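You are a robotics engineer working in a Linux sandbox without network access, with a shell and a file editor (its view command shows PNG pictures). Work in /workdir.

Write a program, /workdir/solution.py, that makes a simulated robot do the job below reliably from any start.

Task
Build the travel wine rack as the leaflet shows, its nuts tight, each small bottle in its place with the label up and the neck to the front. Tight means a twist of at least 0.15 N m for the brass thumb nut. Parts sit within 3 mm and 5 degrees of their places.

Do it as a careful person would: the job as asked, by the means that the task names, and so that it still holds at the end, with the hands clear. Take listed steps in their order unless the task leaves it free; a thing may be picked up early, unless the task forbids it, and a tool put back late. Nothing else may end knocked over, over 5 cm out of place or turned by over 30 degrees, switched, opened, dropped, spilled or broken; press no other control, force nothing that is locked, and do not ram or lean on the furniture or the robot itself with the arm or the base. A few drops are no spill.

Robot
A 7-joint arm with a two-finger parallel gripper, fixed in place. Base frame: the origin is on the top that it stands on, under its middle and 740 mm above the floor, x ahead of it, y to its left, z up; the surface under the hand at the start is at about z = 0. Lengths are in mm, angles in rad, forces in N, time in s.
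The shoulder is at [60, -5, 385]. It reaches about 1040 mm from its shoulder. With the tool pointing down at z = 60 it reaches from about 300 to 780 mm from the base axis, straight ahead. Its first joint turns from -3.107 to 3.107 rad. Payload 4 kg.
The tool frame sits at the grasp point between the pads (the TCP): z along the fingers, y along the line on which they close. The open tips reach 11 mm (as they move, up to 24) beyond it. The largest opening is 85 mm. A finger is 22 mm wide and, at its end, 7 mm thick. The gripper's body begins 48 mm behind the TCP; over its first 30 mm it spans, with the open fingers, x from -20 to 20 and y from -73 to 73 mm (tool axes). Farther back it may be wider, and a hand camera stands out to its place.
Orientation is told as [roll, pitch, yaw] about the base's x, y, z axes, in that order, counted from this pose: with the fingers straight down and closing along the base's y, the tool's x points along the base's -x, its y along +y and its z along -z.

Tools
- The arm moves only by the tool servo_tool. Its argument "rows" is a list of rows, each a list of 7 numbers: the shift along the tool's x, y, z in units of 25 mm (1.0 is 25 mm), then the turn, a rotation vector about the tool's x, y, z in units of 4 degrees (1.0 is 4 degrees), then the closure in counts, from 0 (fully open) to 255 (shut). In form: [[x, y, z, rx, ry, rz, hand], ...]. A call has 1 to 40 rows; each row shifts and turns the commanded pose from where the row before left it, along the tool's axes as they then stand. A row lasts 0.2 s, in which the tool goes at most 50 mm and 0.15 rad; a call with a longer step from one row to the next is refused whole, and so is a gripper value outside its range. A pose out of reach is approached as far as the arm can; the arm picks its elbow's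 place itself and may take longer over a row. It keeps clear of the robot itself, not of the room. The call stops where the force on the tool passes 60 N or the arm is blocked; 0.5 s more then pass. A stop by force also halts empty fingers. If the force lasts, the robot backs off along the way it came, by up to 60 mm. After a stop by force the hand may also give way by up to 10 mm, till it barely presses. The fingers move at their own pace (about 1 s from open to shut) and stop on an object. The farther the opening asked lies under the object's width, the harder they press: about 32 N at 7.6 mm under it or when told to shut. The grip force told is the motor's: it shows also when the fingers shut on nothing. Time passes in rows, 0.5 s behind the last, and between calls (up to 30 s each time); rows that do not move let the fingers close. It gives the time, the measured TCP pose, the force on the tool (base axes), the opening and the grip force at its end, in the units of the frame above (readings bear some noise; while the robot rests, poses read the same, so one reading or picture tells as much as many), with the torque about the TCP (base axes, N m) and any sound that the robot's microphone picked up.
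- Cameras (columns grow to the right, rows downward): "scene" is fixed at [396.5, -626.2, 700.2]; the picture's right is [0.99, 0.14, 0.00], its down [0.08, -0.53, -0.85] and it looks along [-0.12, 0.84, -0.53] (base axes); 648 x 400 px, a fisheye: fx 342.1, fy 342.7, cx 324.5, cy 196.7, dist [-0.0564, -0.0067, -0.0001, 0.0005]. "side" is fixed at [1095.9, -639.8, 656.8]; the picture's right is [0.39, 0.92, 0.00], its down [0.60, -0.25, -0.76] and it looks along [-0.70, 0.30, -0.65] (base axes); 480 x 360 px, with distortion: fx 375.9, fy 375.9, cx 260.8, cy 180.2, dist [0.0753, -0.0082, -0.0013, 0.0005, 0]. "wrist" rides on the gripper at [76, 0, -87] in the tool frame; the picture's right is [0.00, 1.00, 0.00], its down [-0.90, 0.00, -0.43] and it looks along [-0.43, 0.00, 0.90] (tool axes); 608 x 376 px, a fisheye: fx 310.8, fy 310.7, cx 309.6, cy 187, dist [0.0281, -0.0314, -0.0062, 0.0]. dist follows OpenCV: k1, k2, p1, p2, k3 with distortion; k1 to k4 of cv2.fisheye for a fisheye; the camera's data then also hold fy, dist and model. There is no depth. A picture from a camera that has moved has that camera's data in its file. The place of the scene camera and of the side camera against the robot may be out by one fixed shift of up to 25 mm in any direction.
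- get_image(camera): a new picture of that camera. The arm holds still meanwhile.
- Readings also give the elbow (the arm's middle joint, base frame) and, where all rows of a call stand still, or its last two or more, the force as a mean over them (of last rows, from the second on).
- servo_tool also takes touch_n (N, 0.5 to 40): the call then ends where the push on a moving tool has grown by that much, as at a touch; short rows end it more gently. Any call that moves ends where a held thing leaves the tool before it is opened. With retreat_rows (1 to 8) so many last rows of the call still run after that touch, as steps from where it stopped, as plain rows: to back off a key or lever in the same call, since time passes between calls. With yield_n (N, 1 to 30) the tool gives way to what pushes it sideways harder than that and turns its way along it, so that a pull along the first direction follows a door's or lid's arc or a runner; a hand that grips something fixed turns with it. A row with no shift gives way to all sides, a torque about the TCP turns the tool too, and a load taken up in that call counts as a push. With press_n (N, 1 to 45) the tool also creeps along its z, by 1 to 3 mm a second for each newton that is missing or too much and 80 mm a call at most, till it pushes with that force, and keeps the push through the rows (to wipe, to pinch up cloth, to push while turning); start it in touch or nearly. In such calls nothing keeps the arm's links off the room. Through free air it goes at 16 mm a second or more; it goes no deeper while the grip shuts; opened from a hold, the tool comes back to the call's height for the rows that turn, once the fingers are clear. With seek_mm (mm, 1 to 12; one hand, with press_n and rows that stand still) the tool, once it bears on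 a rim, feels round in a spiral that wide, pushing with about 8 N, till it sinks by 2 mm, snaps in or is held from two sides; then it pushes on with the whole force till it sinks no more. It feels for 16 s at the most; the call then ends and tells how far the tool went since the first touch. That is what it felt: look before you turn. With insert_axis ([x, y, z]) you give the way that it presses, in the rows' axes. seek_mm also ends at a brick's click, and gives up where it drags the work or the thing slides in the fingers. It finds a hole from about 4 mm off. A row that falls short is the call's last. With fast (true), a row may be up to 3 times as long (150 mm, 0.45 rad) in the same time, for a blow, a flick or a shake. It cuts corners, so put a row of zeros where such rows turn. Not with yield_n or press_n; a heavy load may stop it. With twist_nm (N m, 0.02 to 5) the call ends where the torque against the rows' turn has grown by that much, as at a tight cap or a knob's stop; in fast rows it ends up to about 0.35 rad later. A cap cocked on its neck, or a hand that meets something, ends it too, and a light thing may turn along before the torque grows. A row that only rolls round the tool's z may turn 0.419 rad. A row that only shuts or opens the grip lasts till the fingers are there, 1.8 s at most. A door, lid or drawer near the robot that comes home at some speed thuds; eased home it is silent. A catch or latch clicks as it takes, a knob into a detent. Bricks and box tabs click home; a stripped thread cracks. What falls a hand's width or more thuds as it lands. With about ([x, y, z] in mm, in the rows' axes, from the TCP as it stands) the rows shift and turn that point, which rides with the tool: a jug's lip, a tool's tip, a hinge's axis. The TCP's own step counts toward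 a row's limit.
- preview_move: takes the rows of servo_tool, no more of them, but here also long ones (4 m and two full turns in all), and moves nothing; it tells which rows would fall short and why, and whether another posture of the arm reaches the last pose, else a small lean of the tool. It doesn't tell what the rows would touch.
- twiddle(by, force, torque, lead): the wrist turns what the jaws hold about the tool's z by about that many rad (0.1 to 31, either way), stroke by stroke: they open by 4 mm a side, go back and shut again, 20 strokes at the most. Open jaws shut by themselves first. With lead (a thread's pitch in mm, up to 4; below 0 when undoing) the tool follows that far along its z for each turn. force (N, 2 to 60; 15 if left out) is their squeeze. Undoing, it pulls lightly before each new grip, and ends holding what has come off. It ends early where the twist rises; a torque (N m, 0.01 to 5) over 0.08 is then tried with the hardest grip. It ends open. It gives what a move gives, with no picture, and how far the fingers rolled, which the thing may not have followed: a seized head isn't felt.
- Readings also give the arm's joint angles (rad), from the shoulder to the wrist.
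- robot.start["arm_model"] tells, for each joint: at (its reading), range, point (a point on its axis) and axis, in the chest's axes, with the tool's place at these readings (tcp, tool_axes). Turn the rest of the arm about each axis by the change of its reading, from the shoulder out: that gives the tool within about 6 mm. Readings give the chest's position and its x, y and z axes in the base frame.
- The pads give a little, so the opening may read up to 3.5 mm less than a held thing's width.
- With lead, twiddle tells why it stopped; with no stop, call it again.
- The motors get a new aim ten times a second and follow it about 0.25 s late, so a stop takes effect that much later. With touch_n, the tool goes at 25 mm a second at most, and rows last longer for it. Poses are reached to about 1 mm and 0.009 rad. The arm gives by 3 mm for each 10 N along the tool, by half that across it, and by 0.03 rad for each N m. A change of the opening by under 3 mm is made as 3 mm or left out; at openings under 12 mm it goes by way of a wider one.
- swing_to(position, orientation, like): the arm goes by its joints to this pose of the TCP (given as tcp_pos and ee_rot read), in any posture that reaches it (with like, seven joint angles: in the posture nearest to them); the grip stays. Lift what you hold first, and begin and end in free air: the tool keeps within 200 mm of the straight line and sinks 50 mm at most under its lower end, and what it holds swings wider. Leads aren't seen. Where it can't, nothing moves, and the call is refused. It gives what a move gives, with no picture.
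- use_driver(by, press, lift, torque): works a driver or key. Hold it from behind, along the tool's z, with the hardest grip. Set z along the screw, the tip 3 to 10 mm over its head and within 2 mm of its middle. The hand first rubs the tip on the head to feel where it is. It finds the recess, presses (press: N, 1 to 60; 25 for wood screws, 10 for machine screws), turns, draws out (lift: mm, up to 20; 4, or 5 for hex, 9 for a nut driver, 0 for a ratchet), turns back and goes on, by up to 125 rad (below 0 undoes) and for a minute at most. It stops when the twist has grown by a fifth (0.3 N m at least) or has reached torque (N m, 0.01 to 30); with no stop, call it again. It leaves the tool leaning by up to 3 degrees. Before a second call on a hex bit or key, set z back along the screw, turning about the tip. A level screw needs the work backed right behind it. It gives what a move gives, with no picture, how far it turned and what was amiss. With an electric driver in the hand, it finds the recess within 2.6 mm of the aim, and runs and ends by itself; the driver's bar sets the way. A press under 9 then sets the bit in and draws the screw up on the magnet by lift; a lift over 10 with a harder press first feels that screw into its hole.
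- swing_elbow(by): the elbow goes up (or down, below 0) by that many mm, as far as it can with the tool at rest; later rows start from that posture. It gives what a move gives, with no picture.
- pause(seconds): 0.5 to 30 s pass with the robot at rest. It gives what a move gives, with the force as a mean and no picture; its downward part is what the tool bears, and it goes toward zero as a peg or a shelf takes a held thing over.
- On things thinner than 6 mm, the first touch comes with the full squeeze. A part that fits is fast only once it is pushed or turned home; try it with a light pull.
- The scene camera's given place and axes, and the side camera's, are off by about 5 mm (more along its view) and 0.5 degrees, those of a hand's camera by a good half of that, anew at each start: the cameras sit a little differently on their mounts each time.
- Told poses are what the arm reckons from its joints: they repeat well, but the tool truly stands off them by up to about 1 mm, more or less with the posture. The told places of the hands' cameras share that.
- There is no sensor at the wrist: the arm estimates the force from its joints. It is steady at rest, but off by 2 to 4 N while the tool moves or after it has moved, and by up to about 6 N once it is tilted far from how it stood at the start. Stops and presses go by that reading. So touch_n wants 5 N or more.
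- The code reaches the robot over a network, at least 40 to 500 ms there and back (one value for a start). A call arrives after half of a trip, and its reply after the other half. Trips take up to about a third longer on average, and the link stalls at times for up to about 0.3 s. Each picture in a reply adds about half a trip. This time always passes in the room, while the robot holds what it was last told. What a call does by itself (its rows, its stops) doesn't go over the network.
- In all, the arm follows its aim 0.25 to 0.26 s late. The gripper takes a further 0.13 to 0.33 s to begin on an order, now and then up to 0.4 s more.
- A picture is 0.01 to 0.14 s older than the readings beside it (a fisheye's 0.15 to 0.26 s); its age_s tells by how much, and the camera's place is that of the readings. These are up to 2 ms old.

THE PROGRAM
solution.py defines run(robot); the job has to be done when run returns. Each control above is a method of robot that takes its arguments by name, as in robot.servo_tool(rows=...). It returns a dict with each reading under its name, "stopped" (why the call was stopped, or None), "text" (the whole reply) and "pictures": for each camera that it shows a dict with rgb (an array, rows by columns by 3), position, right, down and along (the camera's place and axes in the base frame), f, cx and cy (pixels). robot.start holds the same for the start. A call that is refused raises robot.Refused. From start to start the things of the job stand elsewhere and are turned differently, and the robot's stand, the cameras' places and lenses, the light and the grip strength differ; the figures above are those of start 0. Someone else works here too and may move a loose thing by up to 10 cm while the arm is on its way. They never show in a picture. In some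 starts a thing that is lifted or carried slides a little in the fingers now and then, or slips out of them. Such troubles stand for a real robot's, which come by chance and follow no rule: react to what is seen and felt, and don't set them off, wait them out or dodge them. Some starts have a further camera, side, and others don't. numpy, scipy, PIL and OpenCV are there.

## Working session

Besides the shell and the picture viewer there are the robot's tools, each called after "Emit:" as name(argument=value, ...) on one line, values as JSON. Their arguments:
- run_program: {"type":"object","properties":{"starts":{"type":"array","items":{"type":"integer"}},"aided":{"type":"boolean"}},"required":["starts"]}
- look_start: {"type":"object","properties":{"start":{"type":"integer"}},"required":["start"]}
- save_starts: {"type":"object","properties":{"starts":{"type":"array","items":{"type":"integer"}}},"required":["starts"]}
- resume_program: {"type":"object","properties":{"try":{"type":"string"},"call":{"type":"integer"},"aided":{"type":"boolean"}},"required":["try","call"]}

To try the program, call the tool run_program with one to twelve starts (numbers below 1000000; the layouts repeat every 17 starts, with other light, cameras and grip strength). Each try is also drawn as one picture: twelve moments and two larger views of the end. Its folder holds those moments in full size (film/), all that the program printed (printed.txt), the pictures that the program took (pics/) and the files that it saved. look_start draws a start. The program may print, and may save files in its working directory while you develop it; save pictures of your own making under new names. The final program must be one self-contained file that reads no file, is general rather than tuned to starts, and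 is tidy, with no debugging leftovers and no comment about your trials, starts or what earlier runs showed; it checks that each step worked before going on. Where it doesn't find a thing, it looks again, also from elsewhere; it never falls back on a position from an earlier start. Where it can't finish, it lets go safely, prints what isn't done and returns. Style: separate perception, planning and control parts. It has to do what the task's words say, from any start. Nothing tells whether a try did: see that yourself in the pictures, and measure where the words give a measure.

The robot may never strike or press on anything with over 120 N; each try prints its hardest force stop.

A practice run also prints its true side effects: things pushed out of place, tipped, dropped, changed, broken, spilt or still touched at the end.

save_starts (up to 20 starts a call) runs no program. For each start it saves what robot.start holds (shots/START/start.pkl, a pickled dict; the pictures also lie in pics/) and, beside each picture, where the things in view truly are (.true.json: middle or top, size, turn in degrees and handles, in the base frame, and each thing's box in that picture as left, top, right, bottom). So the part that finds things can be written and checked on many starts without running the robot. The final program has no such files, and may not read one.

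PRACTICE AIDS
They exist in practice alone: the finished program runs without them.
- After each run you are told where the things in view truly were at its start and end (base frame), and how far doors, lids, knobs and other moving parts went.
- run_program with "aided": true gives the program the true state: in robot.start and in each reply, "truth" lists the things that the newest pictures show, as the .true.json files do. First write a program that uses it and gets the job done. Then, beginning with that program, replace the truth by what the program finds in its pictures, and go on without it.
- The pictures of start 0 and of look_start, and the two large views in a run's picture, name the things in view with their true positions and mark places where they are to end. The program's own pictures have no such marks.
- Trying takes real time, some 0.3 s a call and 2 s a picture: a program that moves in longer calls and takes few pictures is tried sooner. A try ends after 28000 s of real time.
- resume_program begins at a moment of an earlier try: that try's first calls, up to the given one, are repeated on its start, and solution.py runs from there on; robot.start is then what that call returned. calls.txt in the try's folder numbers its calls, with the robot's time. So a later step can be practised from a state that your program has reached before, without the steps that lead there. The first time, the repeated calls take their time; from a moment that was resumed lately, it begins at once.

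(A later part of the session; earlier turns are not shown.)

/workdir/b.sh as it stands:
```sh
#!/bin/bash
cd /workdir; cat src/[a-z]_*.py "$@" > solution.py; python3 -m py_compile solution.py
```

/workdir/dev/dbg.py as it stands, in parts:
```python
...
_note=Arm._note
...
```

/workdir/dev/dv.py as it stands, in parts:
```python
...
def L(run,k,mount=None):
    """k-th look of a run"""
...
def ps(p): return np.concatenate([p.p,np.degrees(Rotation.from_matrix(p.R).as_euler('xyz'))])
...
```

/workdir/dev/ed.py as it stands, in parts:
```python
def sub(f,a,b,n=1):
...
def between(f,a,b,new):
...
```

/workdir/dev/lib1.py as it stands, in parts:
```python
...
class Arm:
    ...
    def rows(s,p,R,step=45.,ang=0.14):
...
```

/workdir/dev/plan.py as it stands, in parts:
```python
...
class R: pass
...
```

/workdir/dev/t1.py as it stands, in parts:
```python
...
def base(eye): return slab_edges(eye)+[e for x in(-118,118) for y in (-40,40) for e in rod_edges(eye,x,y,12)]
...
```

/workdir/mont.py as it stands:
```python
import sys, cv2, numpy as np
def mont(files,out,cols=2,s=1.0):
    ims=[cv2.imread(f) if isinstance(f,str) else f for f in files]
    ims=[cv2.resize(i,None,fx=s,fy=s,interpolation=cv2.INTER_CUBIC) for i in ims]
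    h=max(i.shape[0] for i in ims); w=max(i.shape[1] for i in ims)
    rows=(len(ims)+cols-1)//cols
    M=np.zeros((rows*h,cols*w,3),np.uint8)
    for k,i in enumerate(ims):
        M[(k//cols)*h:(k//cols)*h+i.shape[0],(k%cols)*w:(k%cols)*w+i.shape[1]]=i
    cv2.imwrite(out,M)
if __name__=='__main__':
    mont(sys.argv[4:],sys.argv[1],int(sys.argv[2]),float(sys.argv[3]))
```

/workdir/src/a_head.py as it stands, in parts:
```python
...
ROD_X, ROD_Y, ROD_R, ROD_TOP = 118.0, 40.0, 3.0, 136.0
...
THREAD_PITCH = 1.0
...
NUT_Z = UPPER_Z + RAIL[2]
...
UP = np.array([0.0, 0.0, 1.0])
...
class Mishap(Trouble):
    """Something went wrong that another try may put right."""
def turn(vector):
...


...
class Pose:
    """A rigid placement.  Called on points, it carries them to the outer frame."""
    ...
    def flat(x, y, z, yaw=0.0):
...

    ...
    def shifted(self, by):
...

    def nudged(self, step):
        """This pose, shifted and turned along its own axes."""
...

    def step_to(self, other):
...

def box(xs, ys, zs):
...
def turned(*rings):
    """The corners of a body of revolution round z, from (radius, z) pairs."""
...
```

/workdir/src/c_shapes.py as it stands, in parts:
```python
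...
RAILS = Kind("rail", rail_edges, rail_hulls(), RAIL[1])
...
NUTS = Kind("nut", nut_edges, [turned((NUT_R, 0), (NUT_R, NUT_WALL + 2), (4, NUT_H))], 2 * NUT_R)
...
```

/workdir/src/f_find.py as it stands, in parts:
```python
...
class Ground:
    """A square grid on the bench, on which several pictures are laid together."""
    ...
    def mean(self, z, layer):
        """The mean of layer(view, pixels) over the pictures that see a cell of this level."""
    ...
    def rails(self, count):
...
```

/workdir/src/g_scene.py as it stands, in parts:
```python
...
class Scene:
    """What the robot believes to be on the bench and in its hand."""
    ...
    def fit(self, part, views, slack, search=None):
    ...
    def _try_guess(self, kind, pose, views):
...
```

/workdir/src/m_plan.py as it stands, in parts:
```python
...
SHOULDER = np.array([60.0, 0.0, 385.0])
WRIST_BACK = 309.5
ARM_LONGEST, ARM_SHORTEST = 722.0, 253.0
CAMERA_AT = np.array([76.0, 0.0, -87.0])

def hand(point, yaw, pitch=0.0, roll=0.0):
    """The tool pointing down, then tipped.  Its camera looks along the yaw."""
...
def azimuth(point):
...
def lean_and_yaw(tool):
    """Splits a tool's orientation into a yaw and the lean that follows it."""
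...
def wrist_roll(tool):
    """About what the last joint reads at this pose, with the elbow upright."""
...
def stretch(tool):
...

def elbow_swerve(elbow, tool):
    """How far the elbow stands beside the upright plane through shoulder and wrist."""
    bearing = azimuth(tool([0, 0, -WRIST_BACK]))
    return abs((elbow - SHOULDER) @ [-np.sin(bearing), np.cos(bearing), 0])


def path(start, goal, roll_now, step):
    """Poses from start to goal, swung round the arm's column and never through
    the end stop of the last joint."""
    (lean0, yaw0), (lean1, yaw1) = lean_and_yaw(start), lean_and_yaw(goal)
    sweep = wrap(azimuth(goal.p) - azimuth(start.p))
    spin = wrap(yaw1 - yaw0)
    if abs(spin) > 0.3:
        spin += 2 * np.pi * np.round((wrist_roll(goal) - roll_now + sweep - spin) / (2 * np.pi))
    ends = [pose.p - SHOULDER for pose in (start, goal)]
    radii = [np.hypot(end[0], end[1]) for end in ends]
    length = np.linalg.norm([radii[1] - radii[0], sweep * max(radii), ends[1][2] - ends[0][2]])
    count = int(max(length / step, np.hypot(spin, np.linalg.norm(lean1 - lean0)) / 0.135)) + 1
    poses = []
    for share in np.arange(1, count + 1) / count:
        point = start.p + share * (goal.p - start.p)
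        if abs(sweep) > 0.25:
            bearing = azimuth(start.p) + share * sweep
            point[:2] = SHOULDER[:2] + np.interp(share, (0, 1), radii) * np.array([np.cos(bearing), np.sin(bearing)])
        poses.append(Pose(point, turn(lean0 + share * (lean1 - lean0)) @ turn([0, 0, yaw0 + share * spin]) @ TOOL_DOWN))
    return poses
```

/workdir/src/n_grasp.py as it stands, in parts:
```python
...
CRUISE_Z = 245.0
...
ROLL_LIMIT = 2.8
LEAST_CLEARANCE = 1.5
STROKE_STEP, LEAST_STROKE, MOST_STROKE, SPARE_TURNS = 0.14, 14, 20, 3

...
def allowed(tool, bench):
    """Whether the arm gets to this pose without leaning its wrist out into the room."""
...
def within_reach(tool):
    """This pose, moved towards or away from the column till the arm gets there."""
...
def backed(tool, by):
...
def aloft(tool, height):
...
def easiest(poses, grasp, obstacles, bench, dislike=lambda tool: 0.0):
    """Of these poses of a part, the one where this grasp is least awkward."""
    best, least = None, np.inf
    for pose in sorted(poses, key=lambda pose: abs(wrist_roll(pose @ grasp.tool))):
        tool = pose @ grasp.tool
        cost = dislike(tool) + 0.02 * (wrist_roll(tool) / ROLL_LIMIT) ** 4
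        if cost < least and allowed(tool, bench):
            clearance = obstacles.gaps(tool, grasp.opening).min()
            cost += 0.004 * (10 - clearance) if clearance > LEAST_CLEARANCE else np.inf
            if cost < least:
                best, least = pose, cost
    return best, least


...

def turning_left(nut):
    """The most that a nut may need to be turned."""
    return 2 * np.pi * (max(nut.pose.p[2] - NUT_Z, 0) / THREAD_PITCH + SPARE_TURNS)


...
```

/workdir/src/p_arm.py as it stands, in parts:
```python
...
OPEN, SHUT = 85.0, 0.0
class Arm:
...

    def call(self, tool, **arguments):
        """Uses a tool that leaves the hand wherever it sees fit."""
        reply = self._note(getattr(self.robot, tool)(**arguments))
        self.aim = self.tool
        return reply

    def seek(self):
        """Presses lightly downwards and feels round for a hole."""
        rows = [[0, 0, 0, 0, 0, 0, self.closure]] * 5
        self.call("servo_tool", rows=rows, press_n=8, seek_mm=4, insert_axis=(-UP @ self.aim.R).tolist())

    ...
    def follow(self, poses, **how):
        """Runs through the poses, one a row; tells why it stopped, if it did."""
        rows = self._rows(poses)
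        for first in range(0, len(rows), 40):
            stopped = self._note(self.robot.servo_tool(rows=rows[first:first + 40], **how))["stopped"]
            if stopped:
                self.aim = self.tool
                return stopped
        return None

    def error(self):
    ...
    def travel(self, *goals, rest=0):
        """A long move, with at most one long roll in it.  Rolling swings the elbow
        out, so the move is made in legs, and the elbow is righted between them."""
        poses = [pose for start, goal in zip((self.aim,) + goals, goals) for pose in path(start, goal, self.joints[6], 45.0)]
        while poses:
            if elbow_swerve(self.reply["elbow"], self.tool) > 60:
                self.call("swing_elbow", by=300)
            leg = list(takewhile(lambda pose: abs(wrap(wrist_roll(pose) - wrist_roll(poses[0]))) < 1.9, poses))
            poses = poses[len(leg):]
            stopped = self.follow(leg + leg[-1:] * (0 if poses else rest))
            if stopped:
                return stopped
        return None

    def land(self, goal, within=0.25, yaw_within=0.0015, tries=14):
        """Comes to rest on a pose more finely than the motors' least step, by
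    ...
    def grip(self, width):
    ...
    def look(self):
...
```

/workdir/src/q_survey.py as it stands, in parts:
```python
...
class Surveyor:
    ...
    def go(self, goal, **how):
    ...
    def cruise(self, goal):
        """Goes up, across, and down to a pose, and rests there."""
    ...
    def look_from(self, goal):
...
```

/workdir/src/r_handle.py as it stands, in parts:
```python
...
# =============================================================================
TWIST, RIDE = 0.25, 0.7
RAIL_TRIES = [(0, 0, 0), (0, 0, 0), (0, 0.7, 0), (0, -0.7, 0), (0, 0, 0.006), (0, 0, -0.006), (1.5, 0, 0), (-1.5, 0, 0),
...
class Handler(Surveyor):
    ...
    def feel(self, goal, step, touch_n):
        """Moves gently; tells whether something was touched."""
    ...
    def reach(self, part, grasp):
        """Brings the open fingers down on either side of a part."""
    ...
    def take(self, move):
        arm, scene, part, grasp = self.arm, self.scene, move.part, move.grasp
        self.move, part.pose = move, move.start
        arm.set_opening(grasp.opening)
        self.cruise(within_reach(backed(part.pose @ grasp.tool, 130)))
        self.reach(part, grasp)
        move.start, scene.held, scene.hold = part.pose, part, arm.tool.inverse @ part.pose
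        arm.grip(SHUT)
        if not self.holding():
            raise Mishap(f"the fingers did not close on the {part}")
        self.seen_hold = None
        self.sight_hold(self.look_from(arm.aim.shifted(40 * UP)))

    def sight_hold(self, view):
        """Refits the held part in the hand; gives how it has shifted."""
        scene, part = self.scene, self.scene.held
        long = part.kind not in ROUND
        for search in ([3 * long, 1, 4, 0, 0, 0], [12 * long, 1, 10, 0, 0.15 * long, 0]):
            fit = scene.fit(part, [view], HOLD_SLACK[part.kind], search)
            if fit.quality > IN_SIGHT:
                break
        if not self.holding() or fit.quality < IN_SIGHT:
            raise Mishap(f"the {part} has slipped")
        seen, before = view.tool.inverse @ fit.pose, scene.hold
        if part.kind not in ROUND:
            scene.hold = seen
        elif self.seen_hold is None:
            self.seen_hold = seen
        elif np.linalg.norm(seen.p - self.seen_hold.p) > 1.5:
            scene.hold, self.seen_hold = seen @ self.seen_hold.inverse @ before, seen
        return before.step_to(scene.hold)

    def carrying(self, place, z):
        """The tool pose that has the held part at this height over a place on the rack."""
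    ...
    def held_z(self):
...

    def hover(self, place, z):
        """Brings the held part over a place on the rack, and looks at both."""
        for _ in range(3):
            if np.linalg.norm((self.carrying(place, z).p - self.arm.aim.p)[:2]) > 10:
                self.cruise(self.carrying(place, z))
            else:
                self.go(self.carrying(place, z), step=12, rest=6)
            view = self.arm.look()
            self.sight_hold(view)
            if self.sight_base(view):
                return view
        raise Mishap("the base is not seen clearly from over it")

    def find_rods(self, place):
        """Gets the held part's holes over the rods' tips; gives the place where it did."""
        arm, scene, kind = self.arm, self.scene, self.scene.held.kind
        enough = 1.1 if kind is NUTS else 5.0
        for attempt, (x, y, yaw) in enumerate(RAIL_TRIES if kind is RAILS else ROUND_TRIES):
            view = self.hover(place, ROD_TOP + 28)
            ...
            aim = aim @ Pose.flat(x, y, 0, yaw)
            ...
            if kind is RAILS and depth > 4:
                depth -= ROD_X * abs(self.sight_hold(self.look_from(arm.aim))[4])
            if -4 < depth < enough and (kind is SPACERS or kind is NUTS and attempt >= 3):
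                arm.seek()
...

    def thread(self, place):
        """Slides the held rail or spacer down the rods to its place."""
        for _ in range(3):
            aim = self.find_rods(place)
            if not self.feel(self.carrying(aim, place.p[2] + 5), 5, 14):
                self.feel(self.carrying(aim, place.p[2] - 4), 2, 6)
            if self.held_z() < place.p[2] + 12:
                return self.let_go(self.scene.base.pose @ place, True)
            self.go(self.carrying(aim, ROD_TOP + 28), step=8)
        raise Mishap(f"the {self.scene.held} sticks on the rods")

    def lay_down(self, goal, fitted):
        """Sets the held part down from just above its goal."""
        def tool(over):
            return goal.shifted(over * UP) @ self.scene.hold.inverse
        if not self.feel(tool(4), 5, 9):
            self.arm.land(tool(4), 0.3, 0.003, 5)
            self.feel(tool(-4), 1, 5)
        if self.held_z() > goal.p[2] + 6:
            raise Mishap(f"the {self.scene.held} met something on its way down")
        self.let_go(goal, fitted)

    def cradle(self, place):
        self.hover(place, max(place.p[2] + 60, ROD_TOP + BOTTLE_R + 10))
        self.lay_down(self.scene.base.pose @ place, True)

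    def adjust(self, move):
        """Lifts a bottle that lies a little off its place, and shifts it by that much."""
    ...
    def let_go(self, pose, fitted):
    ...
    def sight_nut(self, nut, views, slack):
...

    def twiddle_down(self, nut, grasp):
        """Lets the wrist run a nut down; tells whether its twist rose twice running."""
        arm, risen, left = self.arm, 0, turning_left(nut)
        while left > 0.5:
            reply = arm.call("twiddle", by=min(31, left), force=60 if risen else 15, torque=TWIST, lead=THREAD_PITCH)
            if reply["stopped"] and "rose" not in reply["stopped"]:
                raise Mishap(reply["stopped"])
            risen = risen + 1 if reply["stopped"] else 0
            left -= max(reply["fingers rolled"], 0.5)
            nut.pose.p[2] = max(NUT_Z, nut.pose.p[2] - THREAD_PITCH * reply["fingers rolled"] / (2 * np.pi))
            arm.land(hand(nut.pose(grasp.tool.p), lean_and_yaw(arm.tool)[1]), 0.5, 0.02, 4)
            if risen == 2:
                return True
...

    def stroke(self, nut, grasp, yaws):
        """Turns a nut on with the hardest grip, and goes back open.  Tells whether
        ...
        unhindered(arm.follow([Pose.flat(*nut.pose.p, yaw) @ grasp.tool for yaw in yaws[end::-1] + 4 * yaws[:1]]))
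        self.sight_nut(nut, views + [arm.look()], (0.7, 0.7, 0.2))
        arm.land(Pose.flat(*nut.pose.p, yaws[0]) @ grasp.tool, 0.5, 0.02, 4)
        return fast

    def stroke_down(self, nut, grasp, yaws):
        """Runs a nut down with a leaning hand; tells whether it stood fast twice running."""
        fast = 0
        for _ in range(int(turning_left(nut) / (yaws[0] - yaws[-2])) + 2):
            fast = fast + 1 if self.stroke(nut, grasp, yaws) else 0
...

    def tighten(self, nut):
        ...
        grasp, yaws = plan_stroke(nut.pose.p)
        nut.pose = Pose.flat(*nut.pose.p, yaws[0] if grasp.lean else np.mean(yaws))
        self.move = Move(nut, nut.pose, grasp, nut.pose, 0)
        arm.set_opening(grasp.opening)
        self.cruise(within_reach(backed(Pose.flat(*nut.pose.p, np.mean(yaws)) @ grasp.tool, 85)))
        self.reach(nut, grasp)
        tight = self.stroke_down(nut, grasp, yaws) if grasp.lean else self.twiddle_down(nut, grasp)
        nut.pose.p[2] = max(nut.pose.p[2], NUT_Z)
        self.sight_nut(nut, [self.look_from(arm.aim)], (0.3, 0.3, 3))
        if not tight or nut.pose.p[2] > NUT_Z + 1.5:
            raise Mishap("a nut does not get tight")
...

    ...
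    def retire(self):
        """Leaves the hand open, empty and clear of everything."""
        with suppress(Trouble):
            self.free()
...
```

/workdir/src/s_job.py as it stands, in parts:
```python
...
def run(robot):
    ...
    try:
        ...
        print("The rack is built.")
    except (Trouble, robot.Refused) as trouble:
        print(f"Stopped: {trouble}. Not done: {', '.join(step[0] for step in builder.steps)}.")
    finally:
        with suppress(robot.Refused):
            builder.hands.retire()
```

View /workdir/v/m.png

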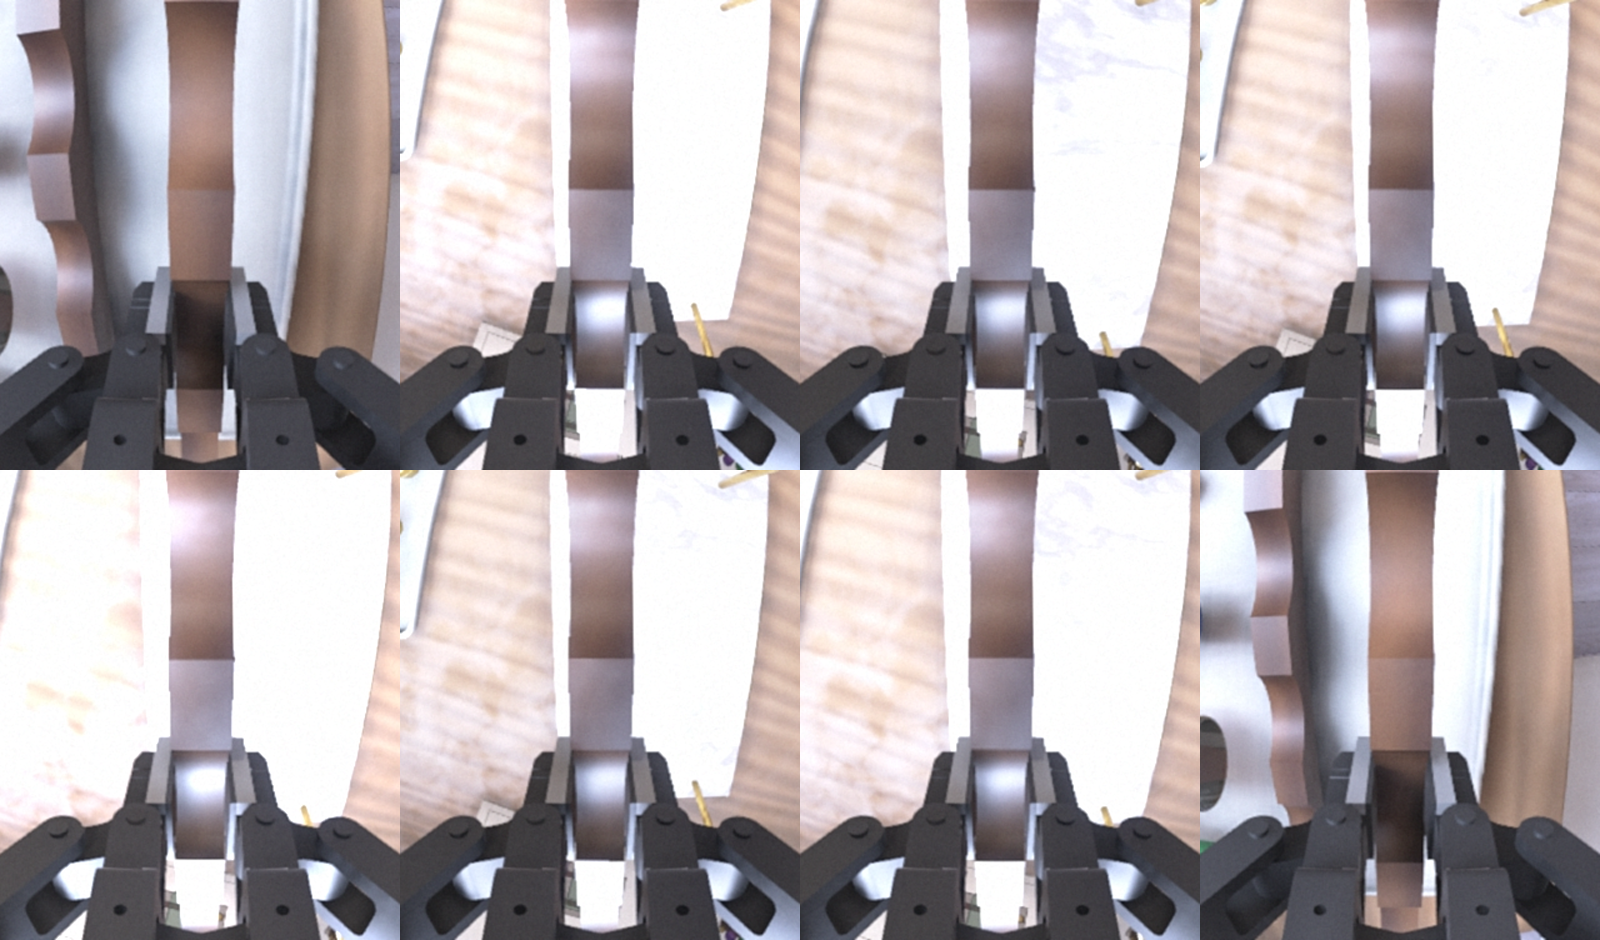

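```bash
cd /workdir; grep -E '^    (>to|land).* c(9[3-9]|10[01]|11[1-6]|12[4-8]|17[0-9]|18[0-9]|19[0-4]) ' runs/020_start133/log.txt | sed -e 's/ w .*//; s/-0\.0\b/0/g; s/\b0\.0\b/0/g' | cut -c1-150; for s in 120 122 123 126 127 130 131 132 133 134 135 146; do echo -n "$s: "; awk '/^== TAKE/{r=($3=="rail")} r&&/^      z/{if($2<136&&$2>60)printf "%s ",$2} /^== TAKE rail/{printf "| "}' runs/020_start$s/log.txt; echo; done
```

```text
    >to c93 t200 [491.6 -204.3 168.7] e [-0.6 0.8 1.3 0 -0.2 0.2] F [-0.3 0.7 -0.7] T [0.03 0.11 0.04]
    land3 c97 t208 [492.2 -204.9 167.5] e [0 0.2 0.1 0.1 0.1 0] F [0.8 -0.1 -0.7] T [0.08 0.10 0.22]
    >to c98 t210 [491.6 -204.6 155.5] e [-0.6 0.5 0.1 0.1 0.1 0] F [-0.4 1.4 1.8] T [0.17 0.13 0.23]
    >to c101 t214 [491.9 -204.5 151.2] e [0 0 0 0 0 0] F [0 0.7 1.9] T [0.03 0.01 0.07]
    land5 c112 t234 [492.1 -204.5 166.6] e [-0.2 0.2 -0.5 -0.2 -0.2 0] F [0.4 0.4 -0.2] T [-0.07 0.09 0.14]
    >to c113 t235 [491.6 -204.3 154.1] e [-0.7 0.4 -1.0 0 0 0] F [-0.5 2.6 0.8] T [-0.05 0.26 0.19]
    >to c116 t239 [492.3 -204.2 150.8] e [0 0 0 0 0 0] F [-0.2 0.3 -0.2] T [0.04 0.04 0.04]
    land2 c124 t252 [492.2 -204.6 167.1] e [-0.1 -0.1 0.5 0 -0.1 0] F [0.1 0.7 -1.0] T [-0.12 -0.01 0.12]
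    >to c125 t254 [492.0 -204.1 154.2] e [-0.3 0.4 -0.4 0 0.1 0] F [-2.1 1.2 0.9] T [0.04 -0.14 0.18]
    >to c128 t258 [492.3 -204.2 150.6] e [0 0 0 0 0 0] F [-0.8 1.3 -0.2] T [-0.08 0.13 0.15]
    land2 c172 t348 [492.2 -204.7 169.2] e [-0.2 -0.2 0.5 0.2 0.1 0] F [1.0 -0.4 -0.1] T [0.05 0.17 0.17]
    >to c173 t350 [492.2 -204.1 163.2] e [0 0 0 0 0 0] F [0.8 0.9 -0.6] T [0.02 0.31 0.18]
    >to c177 t355 [492.8 -205.4 168.5] e [0.4 -1.0 -0.5 -0.1 0 0] F [-0.1 -0.2 -0.8] T [0.00 -0.03 0.09]
    land1 c179 t359 [492.4 -204.3 168.7] e [0 0.1 -0.3 -0.1 0 0] F [1.0 -0.2 -2.0] T [0.03 0.17 0.11]
    >to c180 t361 [492.3 -203.6 156.9] e [-0.1 0.8 -0.1 0.2 0.3 0] F [-1.6 2.4 1.8] T [0.03 0.14 0.15]
    >to c183 t365 [492.3 -204.3 151.9] e [0 0 0 0 0 0] F [0.4 0.3 -0.1] T [-0.20 0.13 0.15]
    >to c188 t372 [492.5 -205.0 168.0] e [0.3 -0.1 0.3 -0.1 0.1 0] F [0.8 0.2 -0.2] T [0.03 0.34 0.11]
    land1 c190 t376 [492.2 -204.9 167.9] e [0 0 0.2 -0.1 0.1 0] F [0.7 -0.6 -1.2] T [0.31 0.21 0.15]
    >to c191 t377 [491.8 -204.4 156.2] e [-0.4 0.4 0.5 -0.1 0.1 0] F [1.5 0.3 -0.6] T [-0.07 0.21 0.12]
    >to c194 t385 [492.0 -204.0 47.6] e [-0.5 0.9 -1.2 0.2 0 0] F [-2.1 2.1 0.4] T [0.07 -0.02 0.13]
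120: | 127.7 | 128.3 | 128.3 102.7 98.9 | 128.4 103.0 99.0 
122: | 128.5 | 128.1 | 128.0 102.8 98.0 | 128.5 103.2 98.4 
123: | 127.7 | 128.4 | 127.2 103.2 98.1 | 127.7 102.8 98.9 
126: | 126.9 | 127.8 | 128.1 102.8 99.1 | 126.8 101.7 98.2 
127: | 127.6 | 128.1 | 127.8 103.3 98.8 | 128.2 103.7 98.9 
130: | 127.5 | | 128.5 | 127.2 103.3 98.2 | 127.3 102.0 98.2 
131: | | 127.8 | 127.7 
132: | 127.7 | | 128.7 | 126.8 101.8 98.8 | 128.4 103.2 98.9 
133: | 128.1 123.8 127.0 123.4 127.5 123.7 | 134.6 128.1 123.1 128.6 | 128.7 | 128.0 103.0 98.2 | 127.8 103.3 98.2 
134: | | 129.2 128.6 | 128.3 
135: | 128.4 | 128.6 | 127.8 103.7 99.1 | 128.4 102.5 99.0 
146: | 127.9 | 127.6 
```

```bash
cd /workdir; cp -r src /tmp/src_020; cat dev/ed.py; cat > /tmp/e.py <<'E'
exec(open('/workdir/dev/ed.py').read())
sub('m_plan','    if abs(spin) > 0.3:\n','    if abs(spin) + abs(sweep) > 0.3:\n')
sub('m_plan','ARM_LONGEST, ARM_SHORTEST = 722.0, 253.0\n','UPPER_ARM, FOREARM = 420.8, 314.4\nARM_LONGEST, ARM_SHORTEST = 722.0, 253.0\n')
sub('m_plan','def elbow_swerve(','''def wrist_bend(tool):
    """The angle between the forearm and the tool, with the elbow upright."""
    wrist, length = tool([0, 0, -WRIST_BACK]), stretch(tool)
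    corner = np.arccos(np.clip((length ** 2 + FOREARM ** 2 - UPPER_ARM ** 2) / (2 * length * FOREARM), -1, 1))
    rise = np.arcsin((wrist - SHOULDER)[2] / length) - corner
    return np.arccos(tool.R[:, 2] @ turn([0, 0, azimuth(wrist)]) @ [np.cos(rise), 0, np.sin(rise)])


def elbow_swerve(''')
sub('n_grasp','''        cost = dislike(tool) + 0.02 * (wrist_roll(tool) / ROLL_LIMIT) ** 4
        if cost < least and allowed(tool, bench):
''','''        cost = dislike(tool) + 0.02 * (wrist_roll(tool) / ROLL_LIMIT) ** 4
        if cost < least and allowed(tool, bench):
            cost += 0.2 * max(0, 0.6 - min(wrist_bend(tool), wrist_bend(aloft(tool, CRUISE_Z))))
''')
between('p_arm','    def call(self','    def seek(','''    def _use(self, tool, **arguments):
        try:
            return self._note(getattr(self.robot, tool)(**arguments))
        except self.robot.Refused as refusal:
            self.aim = self.tool
            raise Mishap(f"a call was refused: {refusal}") from None

    def call(self, tool, **arguments):
        """Uses a tool that leaves the hand wherever it sees fit."""
        reply = self._use(tool, **arguments)
        self.aim = self.tool
        return reply

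''')
sub('p_arm','''            stopped = self._note(self.robot.servo_tool(rows=rows[first:first + 40], **how))["stopped"]
            if stopped:
                self.aim = self.tool
                return stopped
        return None
''','''            stopped = self._use("servo_tool", rows=rows[first:first + 40], **how)["stopped"]
            if not stopped and np.linalg.norm(self.tool.p - poses[first:first + 40][-1].p) > 30:
                stopped = "the arm fell short"
            if stopped:
                self.aim = self.tool
                return stopped
        return None
''')
sub('p_arm','self.tool) > 60:','self.tool) > 50:')
sub('r_handle','TWIST, RIDE = 0.25, 0.7','TWIST, RIDE = 0.15, 0.7')
sub('r_handle','([3 * long, 1, 4, 0, 0, 0], [12 * long, 1, 10, 0, 0.15 * long, 0])','([3 * long, 1, 6, 0, 0.05 * long, 0], [12 * long, 1, 10, 0, 0.15 * long, 0])')
sub('r_handle','''        """Refits the held part in the hand; gives how it has shifted."""''','''        """Refits the held part in the hand."""''')
sub('r_handle','''            scene.hold, self.seen_hold = seen @ self.seen_hold.inverse @ before, seen
        return before.step_to(scene.hold)
''','''            scene.hold, self.seen_hold = seen @ self.seen_hold.inverse @ scene.hold, seen
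''')
sub('r_handle','seen, before = view.tool.inverse @ fit.pose, scene.hold','seen = view.tool.inverse @ fit.pose')
sub('r_handle','''    def hover(self''','''    def rail_depth(self):
        """How far both of the held rail's holes are seen to be down their rods."""
        self.sight_hold(self.look_from(self.arm.aim))
        return ROD_TOP - (self.arm.tool @ self.scene.hold)(box((-ROD_X, ROD_X), (0,), (0,)))[:, 2].max()

    def hover(self''')
sub('r_handle','''                depth -= ROD_X * abs(self.sight_hold(self.look_from(arm.aim))[4])
''','''                depth = self.rail_depth()
''')
sub('r_handle','enough = 1.1 if kind is NUTS else 5.0','enough = 1.1 if kind is NUTS else 4.5')
between('r_handle','    def thread(self','    def cradle(','''    def thread(self, place):
        """Slides the held rail or spacer down the rods to its place."""
        for _ in range(3):
            aim = self.find_rods(place)
            for push in (14, 18, 22):
                if not self.feel(self.carrying(aim, place.p[2] + 5), 5, push):
                    self.feel(self.carrying(aim, place.p[2] - 4), 2, 6)
                if self.held_z() < place.p[2] + 12:
                    return self.let_go(self.scene.base.pose @ place, True)
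                if self.scene.held.kind is RAILS and ROD_TOP - self.held_z() - self.rail_depth() > 3.5:
                    break
                self.arm.land(self.carrying(aim, self.held_z() + 2), tries=6)
            self.go(self.carrying(aim, ROD_TOP + 28), step=8)
        raise Mishap(f"the {self.scene.held} sticks on the rods")

    def lay_down(self, goal, fitted):
        """Sets the held part down from just above its goal."""
        def tool(over):
            return goal.shifted(over * UP) @ self.scene.hold.inverse
        if self.feel(tool(9), 5, 9):
            raise Mishap(f"the {self.scene.held} met something on its way down")
        self.sight_hold(self.look_from(tool(9)))
        self.arm.land(tool(4), 0.3, 0.003, 5)
        self.feel(tool(-4), 1, 5)
        self.let_go(goal, fitted)

''')
between('r_handle','    def twiddle_down(','    def stroke(','''    def twiddle_down(self, nut, grasp):
        """Lets the wrist run a nut down till its twist rises, or it has had its turns."""
        arm, left = self.arm, turning_left(nut, 1.5)
        while left > 0.5:
            reply = arm.call("twiddle", by=min(31, left), force=15, torque=TWIST, lead=THREAD_PITCH)
            if reply["stopped"] and "rose" not in reply["stopped"]:
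                raise Mishap(reply["stopped"])
            left = 0 if reply["stopped"] else left - max(reply["fingers rolled"], 0.5)
            nut.pose.p[2] = max(NUT_Z, nut.pose.p[2] - THREAD_PITCH * reply["fingers rolled"] / (2 * np.pi))
            arm.land(hand(nut.pose(grasp.tool.p), lean_and_yaw(arm.tool)[1]), 0.5, 0.02, 4)

''')
sub('r_handle','''        self.sight_nut(nut, views + [arm.look()], (0.7, 0.7, 0.2))
        arm.land(Pose.flat(*nut.pose.p, yaws[0]) @ grasp.tool, 0.5, 0.02, 4)
        return fast
''','''        self.sight_nut(nut, views + [arm.look()], (0.7, 0.7, 0.2))
        return fast
''')
sub('r_handle','''        arm.grip(SHUT)
        if abs(arm.opening - NUTS.width)''','''        arm.land(Pose.flat(*nut.pose.p, yaws[0]) @ grasp.tool, 0.5, 0.02, 4)
        arm.grip(SHUT)
        if abs(arm.opening - NUTS.width)''')
sub('r_handle','''        """Runs a nut down with a leaning hand; tells whether it stood fast twice running."""''','''        """Turns a nut on, stroke by stroke; tells whether it stood fast twice running."""''')
sub('r_handle','int(turning_left(nut) / (yaws[0] - yaws[-2]))','int(turning_left(nut, 3) / (yaws[0] - yaws[-2]))')
sub('r_handle','yaws[0] if grasp.lean else np.mean(yaws))','yaws[0] if grasp.lean else yaws[-1])')
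sub('r_handle','''        self.cruise(within_reach(backed(Pose.flat(*nut.pose.p, np.mean(yaws)) @ grasp.tool, 85)))
        self.reach(nut, grasp)
        tight = self.stroke_down(nut, grasp, yaws) if grasp.lean else self.twiddle_down(nut, grasp)
''','''        self.cruise(within_reach(backed(Pose.flat(*nut.pose.p, np.mean(yaws) if grasp.lean else yaws[-1]) @ grasp.tool, 85)))
        self.reach(nut, grasp)
        if not grasp.lean:
            self.twiddle_down(nut, grasp)
        tight = self.stroke_down(nut, grasp, yaws if grasp.lean else yaws[len(yaws) // 2:])
''')
sub('r_handle','nut.pose.p[2] > NUT_Z + 1.5','nut.pose.p[2] > NUT_Z + 3')
sub('n_grasp','STROKE_STEP, LEAST_STROKE, MOST_STROKE, SPARE_TURNS = 0.14, 14, 20, 3','STROKE_STEP, LEAST_STROKE, MOST_STROKE = 0.14, 14, 20')
sub('n_grasp','''def turning_left(nut):
    """The most that a nut may need to be turned."""
    return 2 * np.pi * (max(nut.pose.p[2] - NUT_Z, 0) / THREAD_PITCH + SPARE_TURNS)''','''def turning_left(nut, spare_turns):
    """The most that a nut may need to be turned."""
    return 2 * np.pi * (max(nut.pose.p[2] - NUT_Z, 0) / THREAD_PITCH + spare_turns)''')
sub('s_job','except (Trouble, robot.Refused) as trouble:','except Trouble as trouble:')
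sub('s_job','with suppress(robot.Refused):','with suppress(Trouble):')
E
python3 /tmp/e.py; ./b.sh dev/dbg.py; cat dev/plan.py
```

```text
def sub(f,a,b,n=1):
    s=open('/workdir/src/'+f).read(); assert a in s,(f,a); open('/workdir/src/'+f,'w').write(s.replace(a,b,n))
def between(f,a,b,new):
    s=open('/workdir/src/'+f).read(); i=s.index(a); j=s.index(b,i) if b else len(s); open('/workdir/src/'+f,'w').write(s[:i]+new+s[j:])
exec(open('/workdir/dev/dv.py').read())
class R: pass
for s in ([int(a) for a in sys.argv[1:]] or range(17)):
    sc=Scene(); sc.base,sc.parts=layout(s); sc.beds=[b.pose for b in sc.loose(BOTTLES)]; sc.bench=bench_outline(sc.others())
    Arm=lambda r:None
    b=Builder(None); b.scene=sc; o=[]; t=time.time(); wx=1e9
    for name,kind,places in b.steps:
        o.append('|')
        while b.open_places(places):
            m=b.plan(kind,b.open_places(places))
            if m is None: o.append('FAIL'); break
            pl=sc.base.pose.inverse@m.goal; m.part.pose=m.goal; m.part.fitted=pl.p[2]>40 or kind is not BOTTLES; m.part.slack=False
            for p in (m.start,m.goal): wx=min(wx,(p@m.grasp.tool)([0,0,-WRIST_BACK])[0]-min(q.p[0] for q in sc.beds))
            o.append((m.part.colour or '')[:1]+('%.0f'%np.degrees(np.arccos(-m.grasp.tool.R[2,2])))+('p' if not m.part.fitted else '')+('*%.0f'%np.degrees(plan_stroke(m.goal.p)[0].lean) if kind is NUTS and plan_stroke(m.goal.p)[0].lean else ''))
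    print(s,' '.join(o),'wx %.0f'%wx,'%.0fs'%(time.time()-t),flush=True)Traceback (most recent call last):
  File "/tmp/e.py", line 2, in <module>
    sub('m_plan','    if abs(spin) > 0.3:\n','    if abs(spin) + abs(sweep) > 0.3:\n')
    ~~~^^^^^^^^^^^^^^^^^^^^^^^^^^^^^^^^^^^^^^^^^^^^^^^^^^^^^^^^^^^^^^^^^^^^^^^^^^^^^^^
  File "<string>", line 2, in sub
FileNotFoundError: [Errno 2] No such file or directory: '/workdir/src/m_plan'
```

```bash
cd /workdir; cat > dev/ed.py <<'E'
def _f(f): return '/workdir/src/'+f+('' if f.endswith('.py') else '.py')
def sub(f,a,b,n=1):
    s=open(_f(f)).read(); assert a in s,(f,a); open(_f(f),'w').write(s.replace(a,b,n))
def between(f,a,b,new):
    s=open(_f(f)).read(); i=s.index(a); j=s.index(b,i) if b else len(s); open(_f(f),'w').write(s[:i]+new+s[j:])
E
python3 /tmp/e.py; ./b.sh dev/dbg.py; export OMP_NUM_THREADS=1; (python3 dev/plan.py 0 1 2 3 4 5 6 7 8 > /tmp/p1.txt &  python3 dev/plan.py 9 10 11 12 13 14 15 16 > /tmp/p2.txt; wait); cat /tmp/p1.txt /tmp/p2.txt | cut -c1-140; for r in 020_start131 020_start134 020_start130 020_start132 016_start102; do echo $r; grep -B3 -m1 '^!!' runs/$r/log.txt | grep -o '^  L[0-9]*' | tail -1; done; ls runs/013_start37
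```

```text
0 | 0 0 | r6 b12 w11 | 0 0 0 4 | 6 12 | 0 0 0 0 | g0 p0 y0 wx -0 14s
1 | 0 0 | r6 p7p w22 b0 | 0 0 0 0 | 15 24 | 0 0 0 0 | p16 g0 y0 wx 1 15s
2 | 0 0 | r6 b9 w11 | 0 0 0 8 | 6 12 | 0 0 0 0 | g0 p0 y0 wx 1 16s
3 | 0 0 | r6 b6 y7p p13p w29p w3 | 0 0 0 0 | 24 33 | 0 0 0 0 | g0 p0 y0 wx -2 19s
4 | 0 3 | r7 b16 w3 | 4 12 8 16 | 0 0 | 4*4 12*16 0 0 | g0 p0 y0 wx -15 16s
5 | 0 0 | r6 b6 y7p p13p w29p w3 | 0 0 0 0 | 24 33 | 0 0 0 0 | g0 p0 y0 wx 0 19s
6 | 0 0 | r6 p7p w22 b0 | 0 0 0 0 | 15 24 | 0 0 0 0 | g0 p0 y0 wx 2 15s
7 | 0 0 | b6 r13 y7p p13p w29p w3 | 0 0 0 0 | 24 33 | 0 0 0 0 | g0 p0 y13 wx -0 19s
8 | 0 0 | r6 b9 w11 | 4 4 4 12 | 6 12 | 0 4*4 0 0 | g0 p0 y0 wx -2 15s
9 | 0 0 | r6 b9 w11 | 0 0 0 4 | 6 12 | 0 0 0 0 | g0 p0 y0 wx 1 13s
10 | 0 0 | r6 b3 w3 | 8 4 4 12 | 0 6 | 8*8 4*4 0 0 | g0 p0 y0 wx -2 18s
11 | 0 0 | r6 b0 w3 | 4 4 0 8 | 0 6 | 4*4 0 0 0 | g0 p0 y0 wx 0 16s
12 | 0 0 | r6 p7p w22 b0 | 0 0 0 0 | 15 24 | 0 0 0 0 | g0 p0 y0 wx 0 16s
13 | 0 0 | r6 p3p w19 b8p b6 | 0 0 0 8 | 9 15 | 0 0 0 0 | y0 p12 g6 wx 1 18s
14 | 0 0 | r6 b6 y7p p13p w29p w3 | 0 0 0 0 | 24 33 | 0 0 0 0 | g6 p0 y0 wx -2 18s
15 | 0 0 | r6 b9 y7p p13p w29p w3 | 0 0 0 0 | 24 33 | 0 0 0 0 | g0 p0 y0 wx -1 17s
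16 | 0 0 | r6 p7p w22 b0 | 0 0 0 0 | 15 24 | 0 0 0 0 | g0 p0 y0 wx -1 17s
020_start131
  L26
020_start134
  L26
020_start130
  L75
020_start132
  L34
016_start102
  L82
calls.txt
ck0060.pkl
ck0095.pkl
film
film.png
log.txt
looks.txt
pics
printed.txt
solution.py
```

```bash
cd /workdir; export OMP_NUM_THREADS=1; cat > /tmp/a.py <<'E'
exec(open('dev/dv.py').read())
ims=[]
for run,ks in (((20,131),(27,28)),((20,134),(27,28)),((20,132),(35,36)),((16,102),(83,84))):
    for k in ks: ims.append(L(run,k).rgb[...,::-1].copy())
mont(ims,'v/m.png',2,0.9)
E
python3 /tmp/a.py
```

```text
(no output)
```

View /workdir/v/m.png

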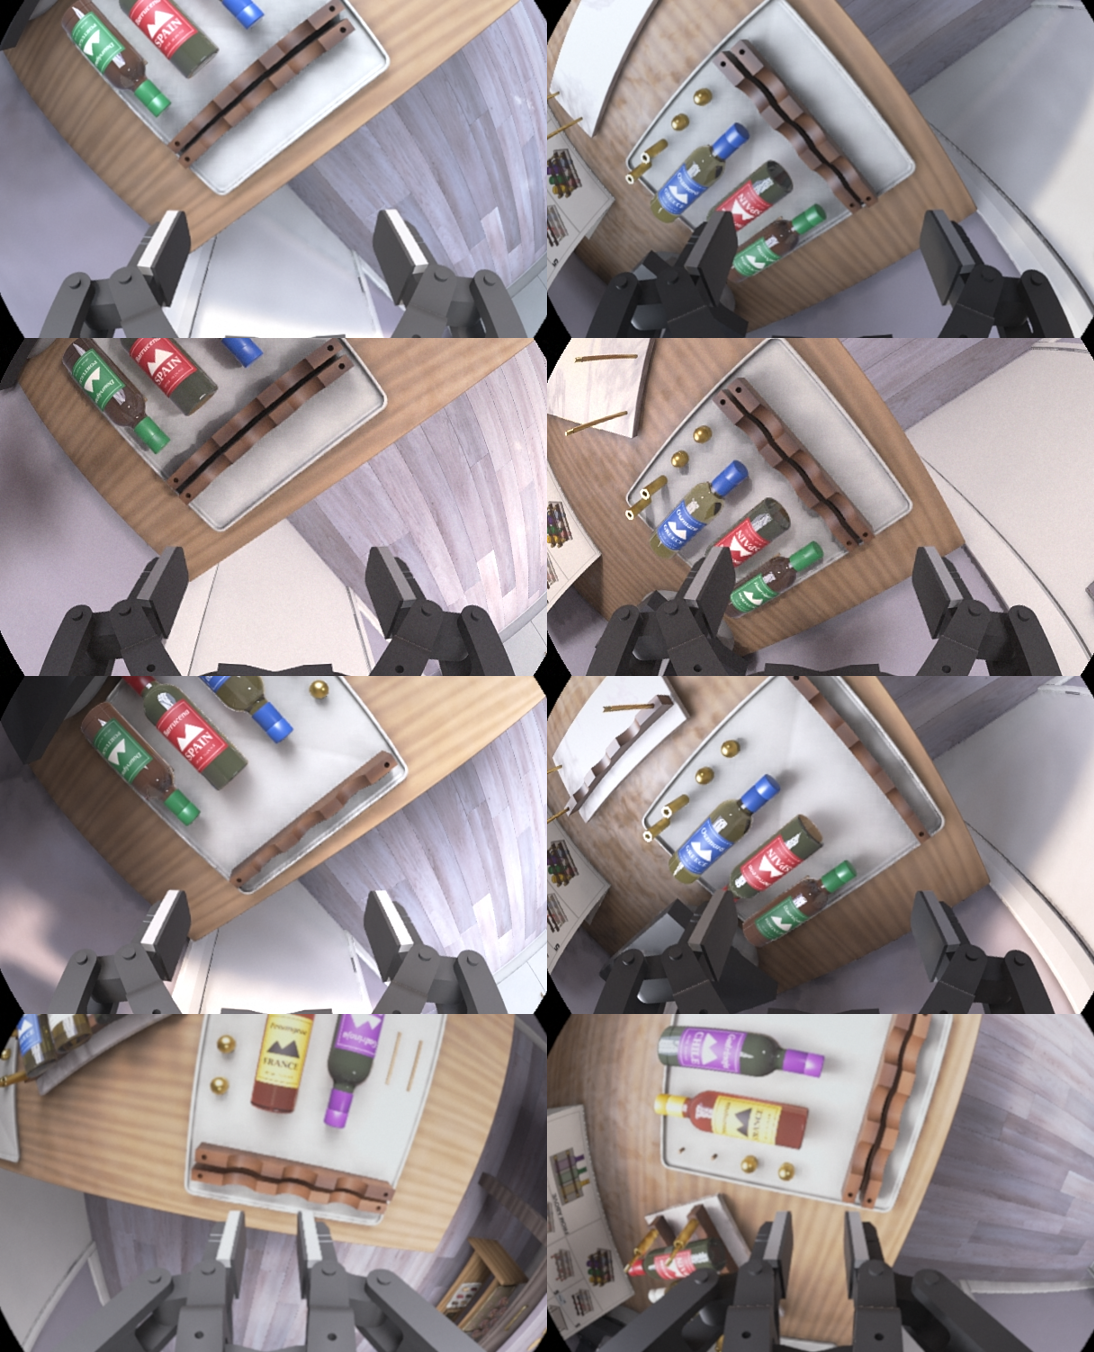

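```bash
cd /workdir; export OMP_NUM_THREADS=1; cat > dev/r1.py <<'E'
exec(open('/workdir/dev/dv.py').read())
CASES=[((20,131),27,[101.9,-461.7]),((20,134),27,[124,-462]),((20,132),35,[107,-407]),((16,102),83,[681,-409]),((20,130),76,[0,-409]),((20,134),81,[712,-463])]
for run,k,c in CASES:
    views=[L(run,k+i) for i in range(4)]; sc=Scene(); g=Ground(views,c,240,2.0); print(run)
    for s,p in g.rails(5):
        o=[]
        for dy in (0,-12,12):
            f=sc._try_guess(RAILS,p.nudged([0,dy,0,0,0,0]),views); o.append('%s q%.2f'%(ps(f.pose)[[0,1,2,5]].round(0),f.quality))
            if f.quality>.62: o[-1]+=' '+' '.join('%s%.1f'%x for x in sorted(f.shares.items()))
        if s>.25: print('  %.2f'%s,ps(p)[[0,1,5]].round(0),'|'.join(o))
E
python3 dev/r1.py | cut -c1-260
```

```text
(20, 131)
  0.80 [  98. -422.    0.] [  96. -425.    5.    0.] q0.56|[  96. -432.    5.   -1.] q0.92 end0.8 foot0.7 hole1.0 lip1.0 ridge1.0 top0.9|[ 101. -408.    5.    0.] q0.93 end0.7 foot0.4 hole1.0 lip1.0 ridge1.0 top1.0
  0.70 [  64. -422.    0.] [  52. -425.    0.    0.] q0.35|[  71. -431.    5.   -0.] q0.48|[  59. -409.    5.    0.] q0.52
  0.67 [ 322. -264.  100.] [ 309. -266.    5.   99.] q0.42|[ 321. -259.    5.   97.] q0.29|[ 310. -278.    5.   99.] q0.43
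  0.66 [ 330. -302.  100.] [ 327. -306.    0.  102.] q0.30|[ 333. -294.    5.   99.] q0.31|[ 315. -295.    5.   99.] q0.42
  0.61 [ 126. -422.    0.] [ 121. -425.    5.    0.] q0.42|[ 121. -432.    5.   -1.] q0.49|[ 127. -408.    5.    0.] q0.58
(20, 134)
  0.74 [ 120. -526.    0.] [ 112. -521.    5.   -4.] q0.33|[ 125. -541.    5.   -0.] q0.33|[ 125. -509.    5.    2.] q0.45
  0.68 [ 122. -420.    2.] [ 120. -425.    5.    2.] q0.62|[ 121. -432.    5.    2.] q0.94 end1.0 foot0.7 hole1.0 lip0.9 ridge0.9 top1.0|[ 123. -409.    5.    2.] q0.92 end0.9 foot0.3 hole1.0 lip0.9 ridge1.0 top1.0
  0.67 [  90. -526.    0.] [  83. -519.    5.   -4.] q0.34|[  89. -541.    5.   -0.] q0.32|[  88. -510.    5.    2.] q0.44
  0.63 [  26. -530.    2.] [  26. -531.    0.   -0.] q0.27|[  32. -540.    5.   -0.] q0.32|[  20. -518.    5.    2.] q0.41
  0.61 [ 146. -420.    2.] [ 135. -424.    5.    2.] q0.47|[ 133. -432.    5.    2.] q0.61|[ 148. -408.    5.    2.] q0.60
(20, 132)
  0.95 [ 113. -431.    4.] [ 110. -429.    5.    3.] q0.96 end1.0 foot1.0 hole1.0 lip0.9 ridge0.8 top1.0|[ 112. -446.    5.    3.] q0.53|[ 110. -413.    5.    3.] q0.40
  0.78 [ 335. -181.   82.] [ 338. -177.    5.   83.] q0.40|[ 338. -177.    5.   83.] q0.40|[ 311. -186.    5.   82.] q0.39
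  0.75 [ 325. -223.   80.] [ 327. -229.    5.   83.] q0.77 end0.3 foot0.8 hole0.4 lip0.8 ridge0.8 top0.8|[ 333. -225.    5.   83.] q0.57|[ 308. -212.    5.   83.] q0.37
  0.63 [ 175. -425.    4.] [ 178. -426.    5.    3.] q0.74 end0.1 foot0.8 hole0.3 lip0.8 ridge0.7 top0.8|[ 178. -442.    5.    3.] q0.44|[ 177. -410.    5.    3.] q0.35
  0.61 [ 319. -255.   78.] [ 323. -247.    5.   76.] q0.28|[ 322. -261.    5.   82.] q0.32|[ 300. -254.    5.   83.] q0.30
(16, 102)
  0.88 [ 687. -451.    0.] [ 684. -446.    5.    0.] q0.60|[ 682. -462.    5.    0.] q0.91 end0.5 foot0.4 hole1.0 lip1.0 ridge1.0 top1.0|[ 684. -439.    5.   -1.] q0.91 end1.0 foot0.8 hole0.9 lip1.0 ridge0.7 top1.0
  0.52 [ 613. -453.    4.] [ 616. -446.    5.    0.] q0.46|[ 614. -462.    5.    0.] q0.70 end0.2 foot0.4 hole0.3 lip0.8 ridge0.8 top0.8|[ 616. -438.    5.   -1.] q0.68 end0.1 foot0.6 hole0.3 lip0.8 ridge0.6 top0.8
  0.44 [ 459. -315.   28.] [ 449. -311.    5.   29.] q0.34|[ 468. -316.    0.   30.] q0.28|[ 449. -311.    5.   29.] q0.35
  0.44 [ 443. -321.   30.] [ 443. -315.    5.   30.] q0.32|[ 442. -326.    5.   32.] q0.30|[ 442. -315.    5.   29.] q0.35
  0.44 [ 533. -275.   28.] [ 532. -269.    5.   27.] q0.28|[ 529. -285.    5.   24.] q0.25|[ 531. -269.    5.   27.] q0.27
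(20, 130)
  0.76 [ 240. -311.  136.] [ 239. -311.    5.  134.] q0.35|[ 234. -301.    5.  136.] q0.31|[ 234. -308.    5.  133.] q0.36
  0.59 [  14. -295.   98.] [  17. -306.    5.  101.] q0.23|[  34. -302.    0.  100.] q0.25|[  -7. -299.    5.  100.] q0.27
  0.54 [  10. -257.  100.] [   5. -253.    5.  103.] q0.25|[  31. -254.    5.  101.] q0.30|[  -6. -275.    5.  102.] q0.28
  0.48 [  -8. -415.    0.] [  -1. -411.    5.   -0.] q0.91 end0.9 foot0.7 hole1.0 lip0.9 ridge0.8 top1.0|[   2. -427.    5.   -0.] q0.35|[  -1. -411.    5.   -0.] q0.91 end0.9 foot0.7 hole1.0 lip0.9 ridge0.9 top1.0
  0.47 [  -2. -191.  104.] [  -6. -203.    5.  102.] q0.18|[  17. -187.    5.  105.] q0.29|[ -24. -188.    5.  102.] q0.25
(20, 134)
  0.94 [ 788. -409.    0.] [ 781. -409.    5.   -0.] q0.99 end1.0 foot1.0 hole1.0 lip1.0 ridge0.9 top1.0|[ 777. -425.    5.   -0.] q0.52|[ 780. -393.    5.   -0.] q0.57
  0.85 [ 792. -459.  178.] [ 790. -463.    5.  180.] q0.96 end1.0 foot0.9 hole1.0 lip1.0 ridge0.9 top1.0|[ 790. -447.    5.  180.] q0.52|[ 790. -463.    5.  180.] q0.96 end1.0 foot0.9 hole1.0 lip1.0 ridge0.9 top1.0
  0.77 [ 754. -409.    0.] [ 755. -409.    5.   -0.] q0.58|[ 756. -425.    5.   -0.] q0.37|[ 761. -393.    5.   -0.] q0.52
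  0.73 [ 756. -459.  178.] [ 764. -463.    5.  180.] q0.54|[ 770. -446.    5. -180.] q0.41|[ 747. -463.    5.  180.] q0.49
  0.73 [ 822. -409.    0.] [ 824. -409.    5.   -0.] q0.54|[ 814. -425.    5.    0.] q0.37|[ 830. -393.    0.   -0.] q0.49
```

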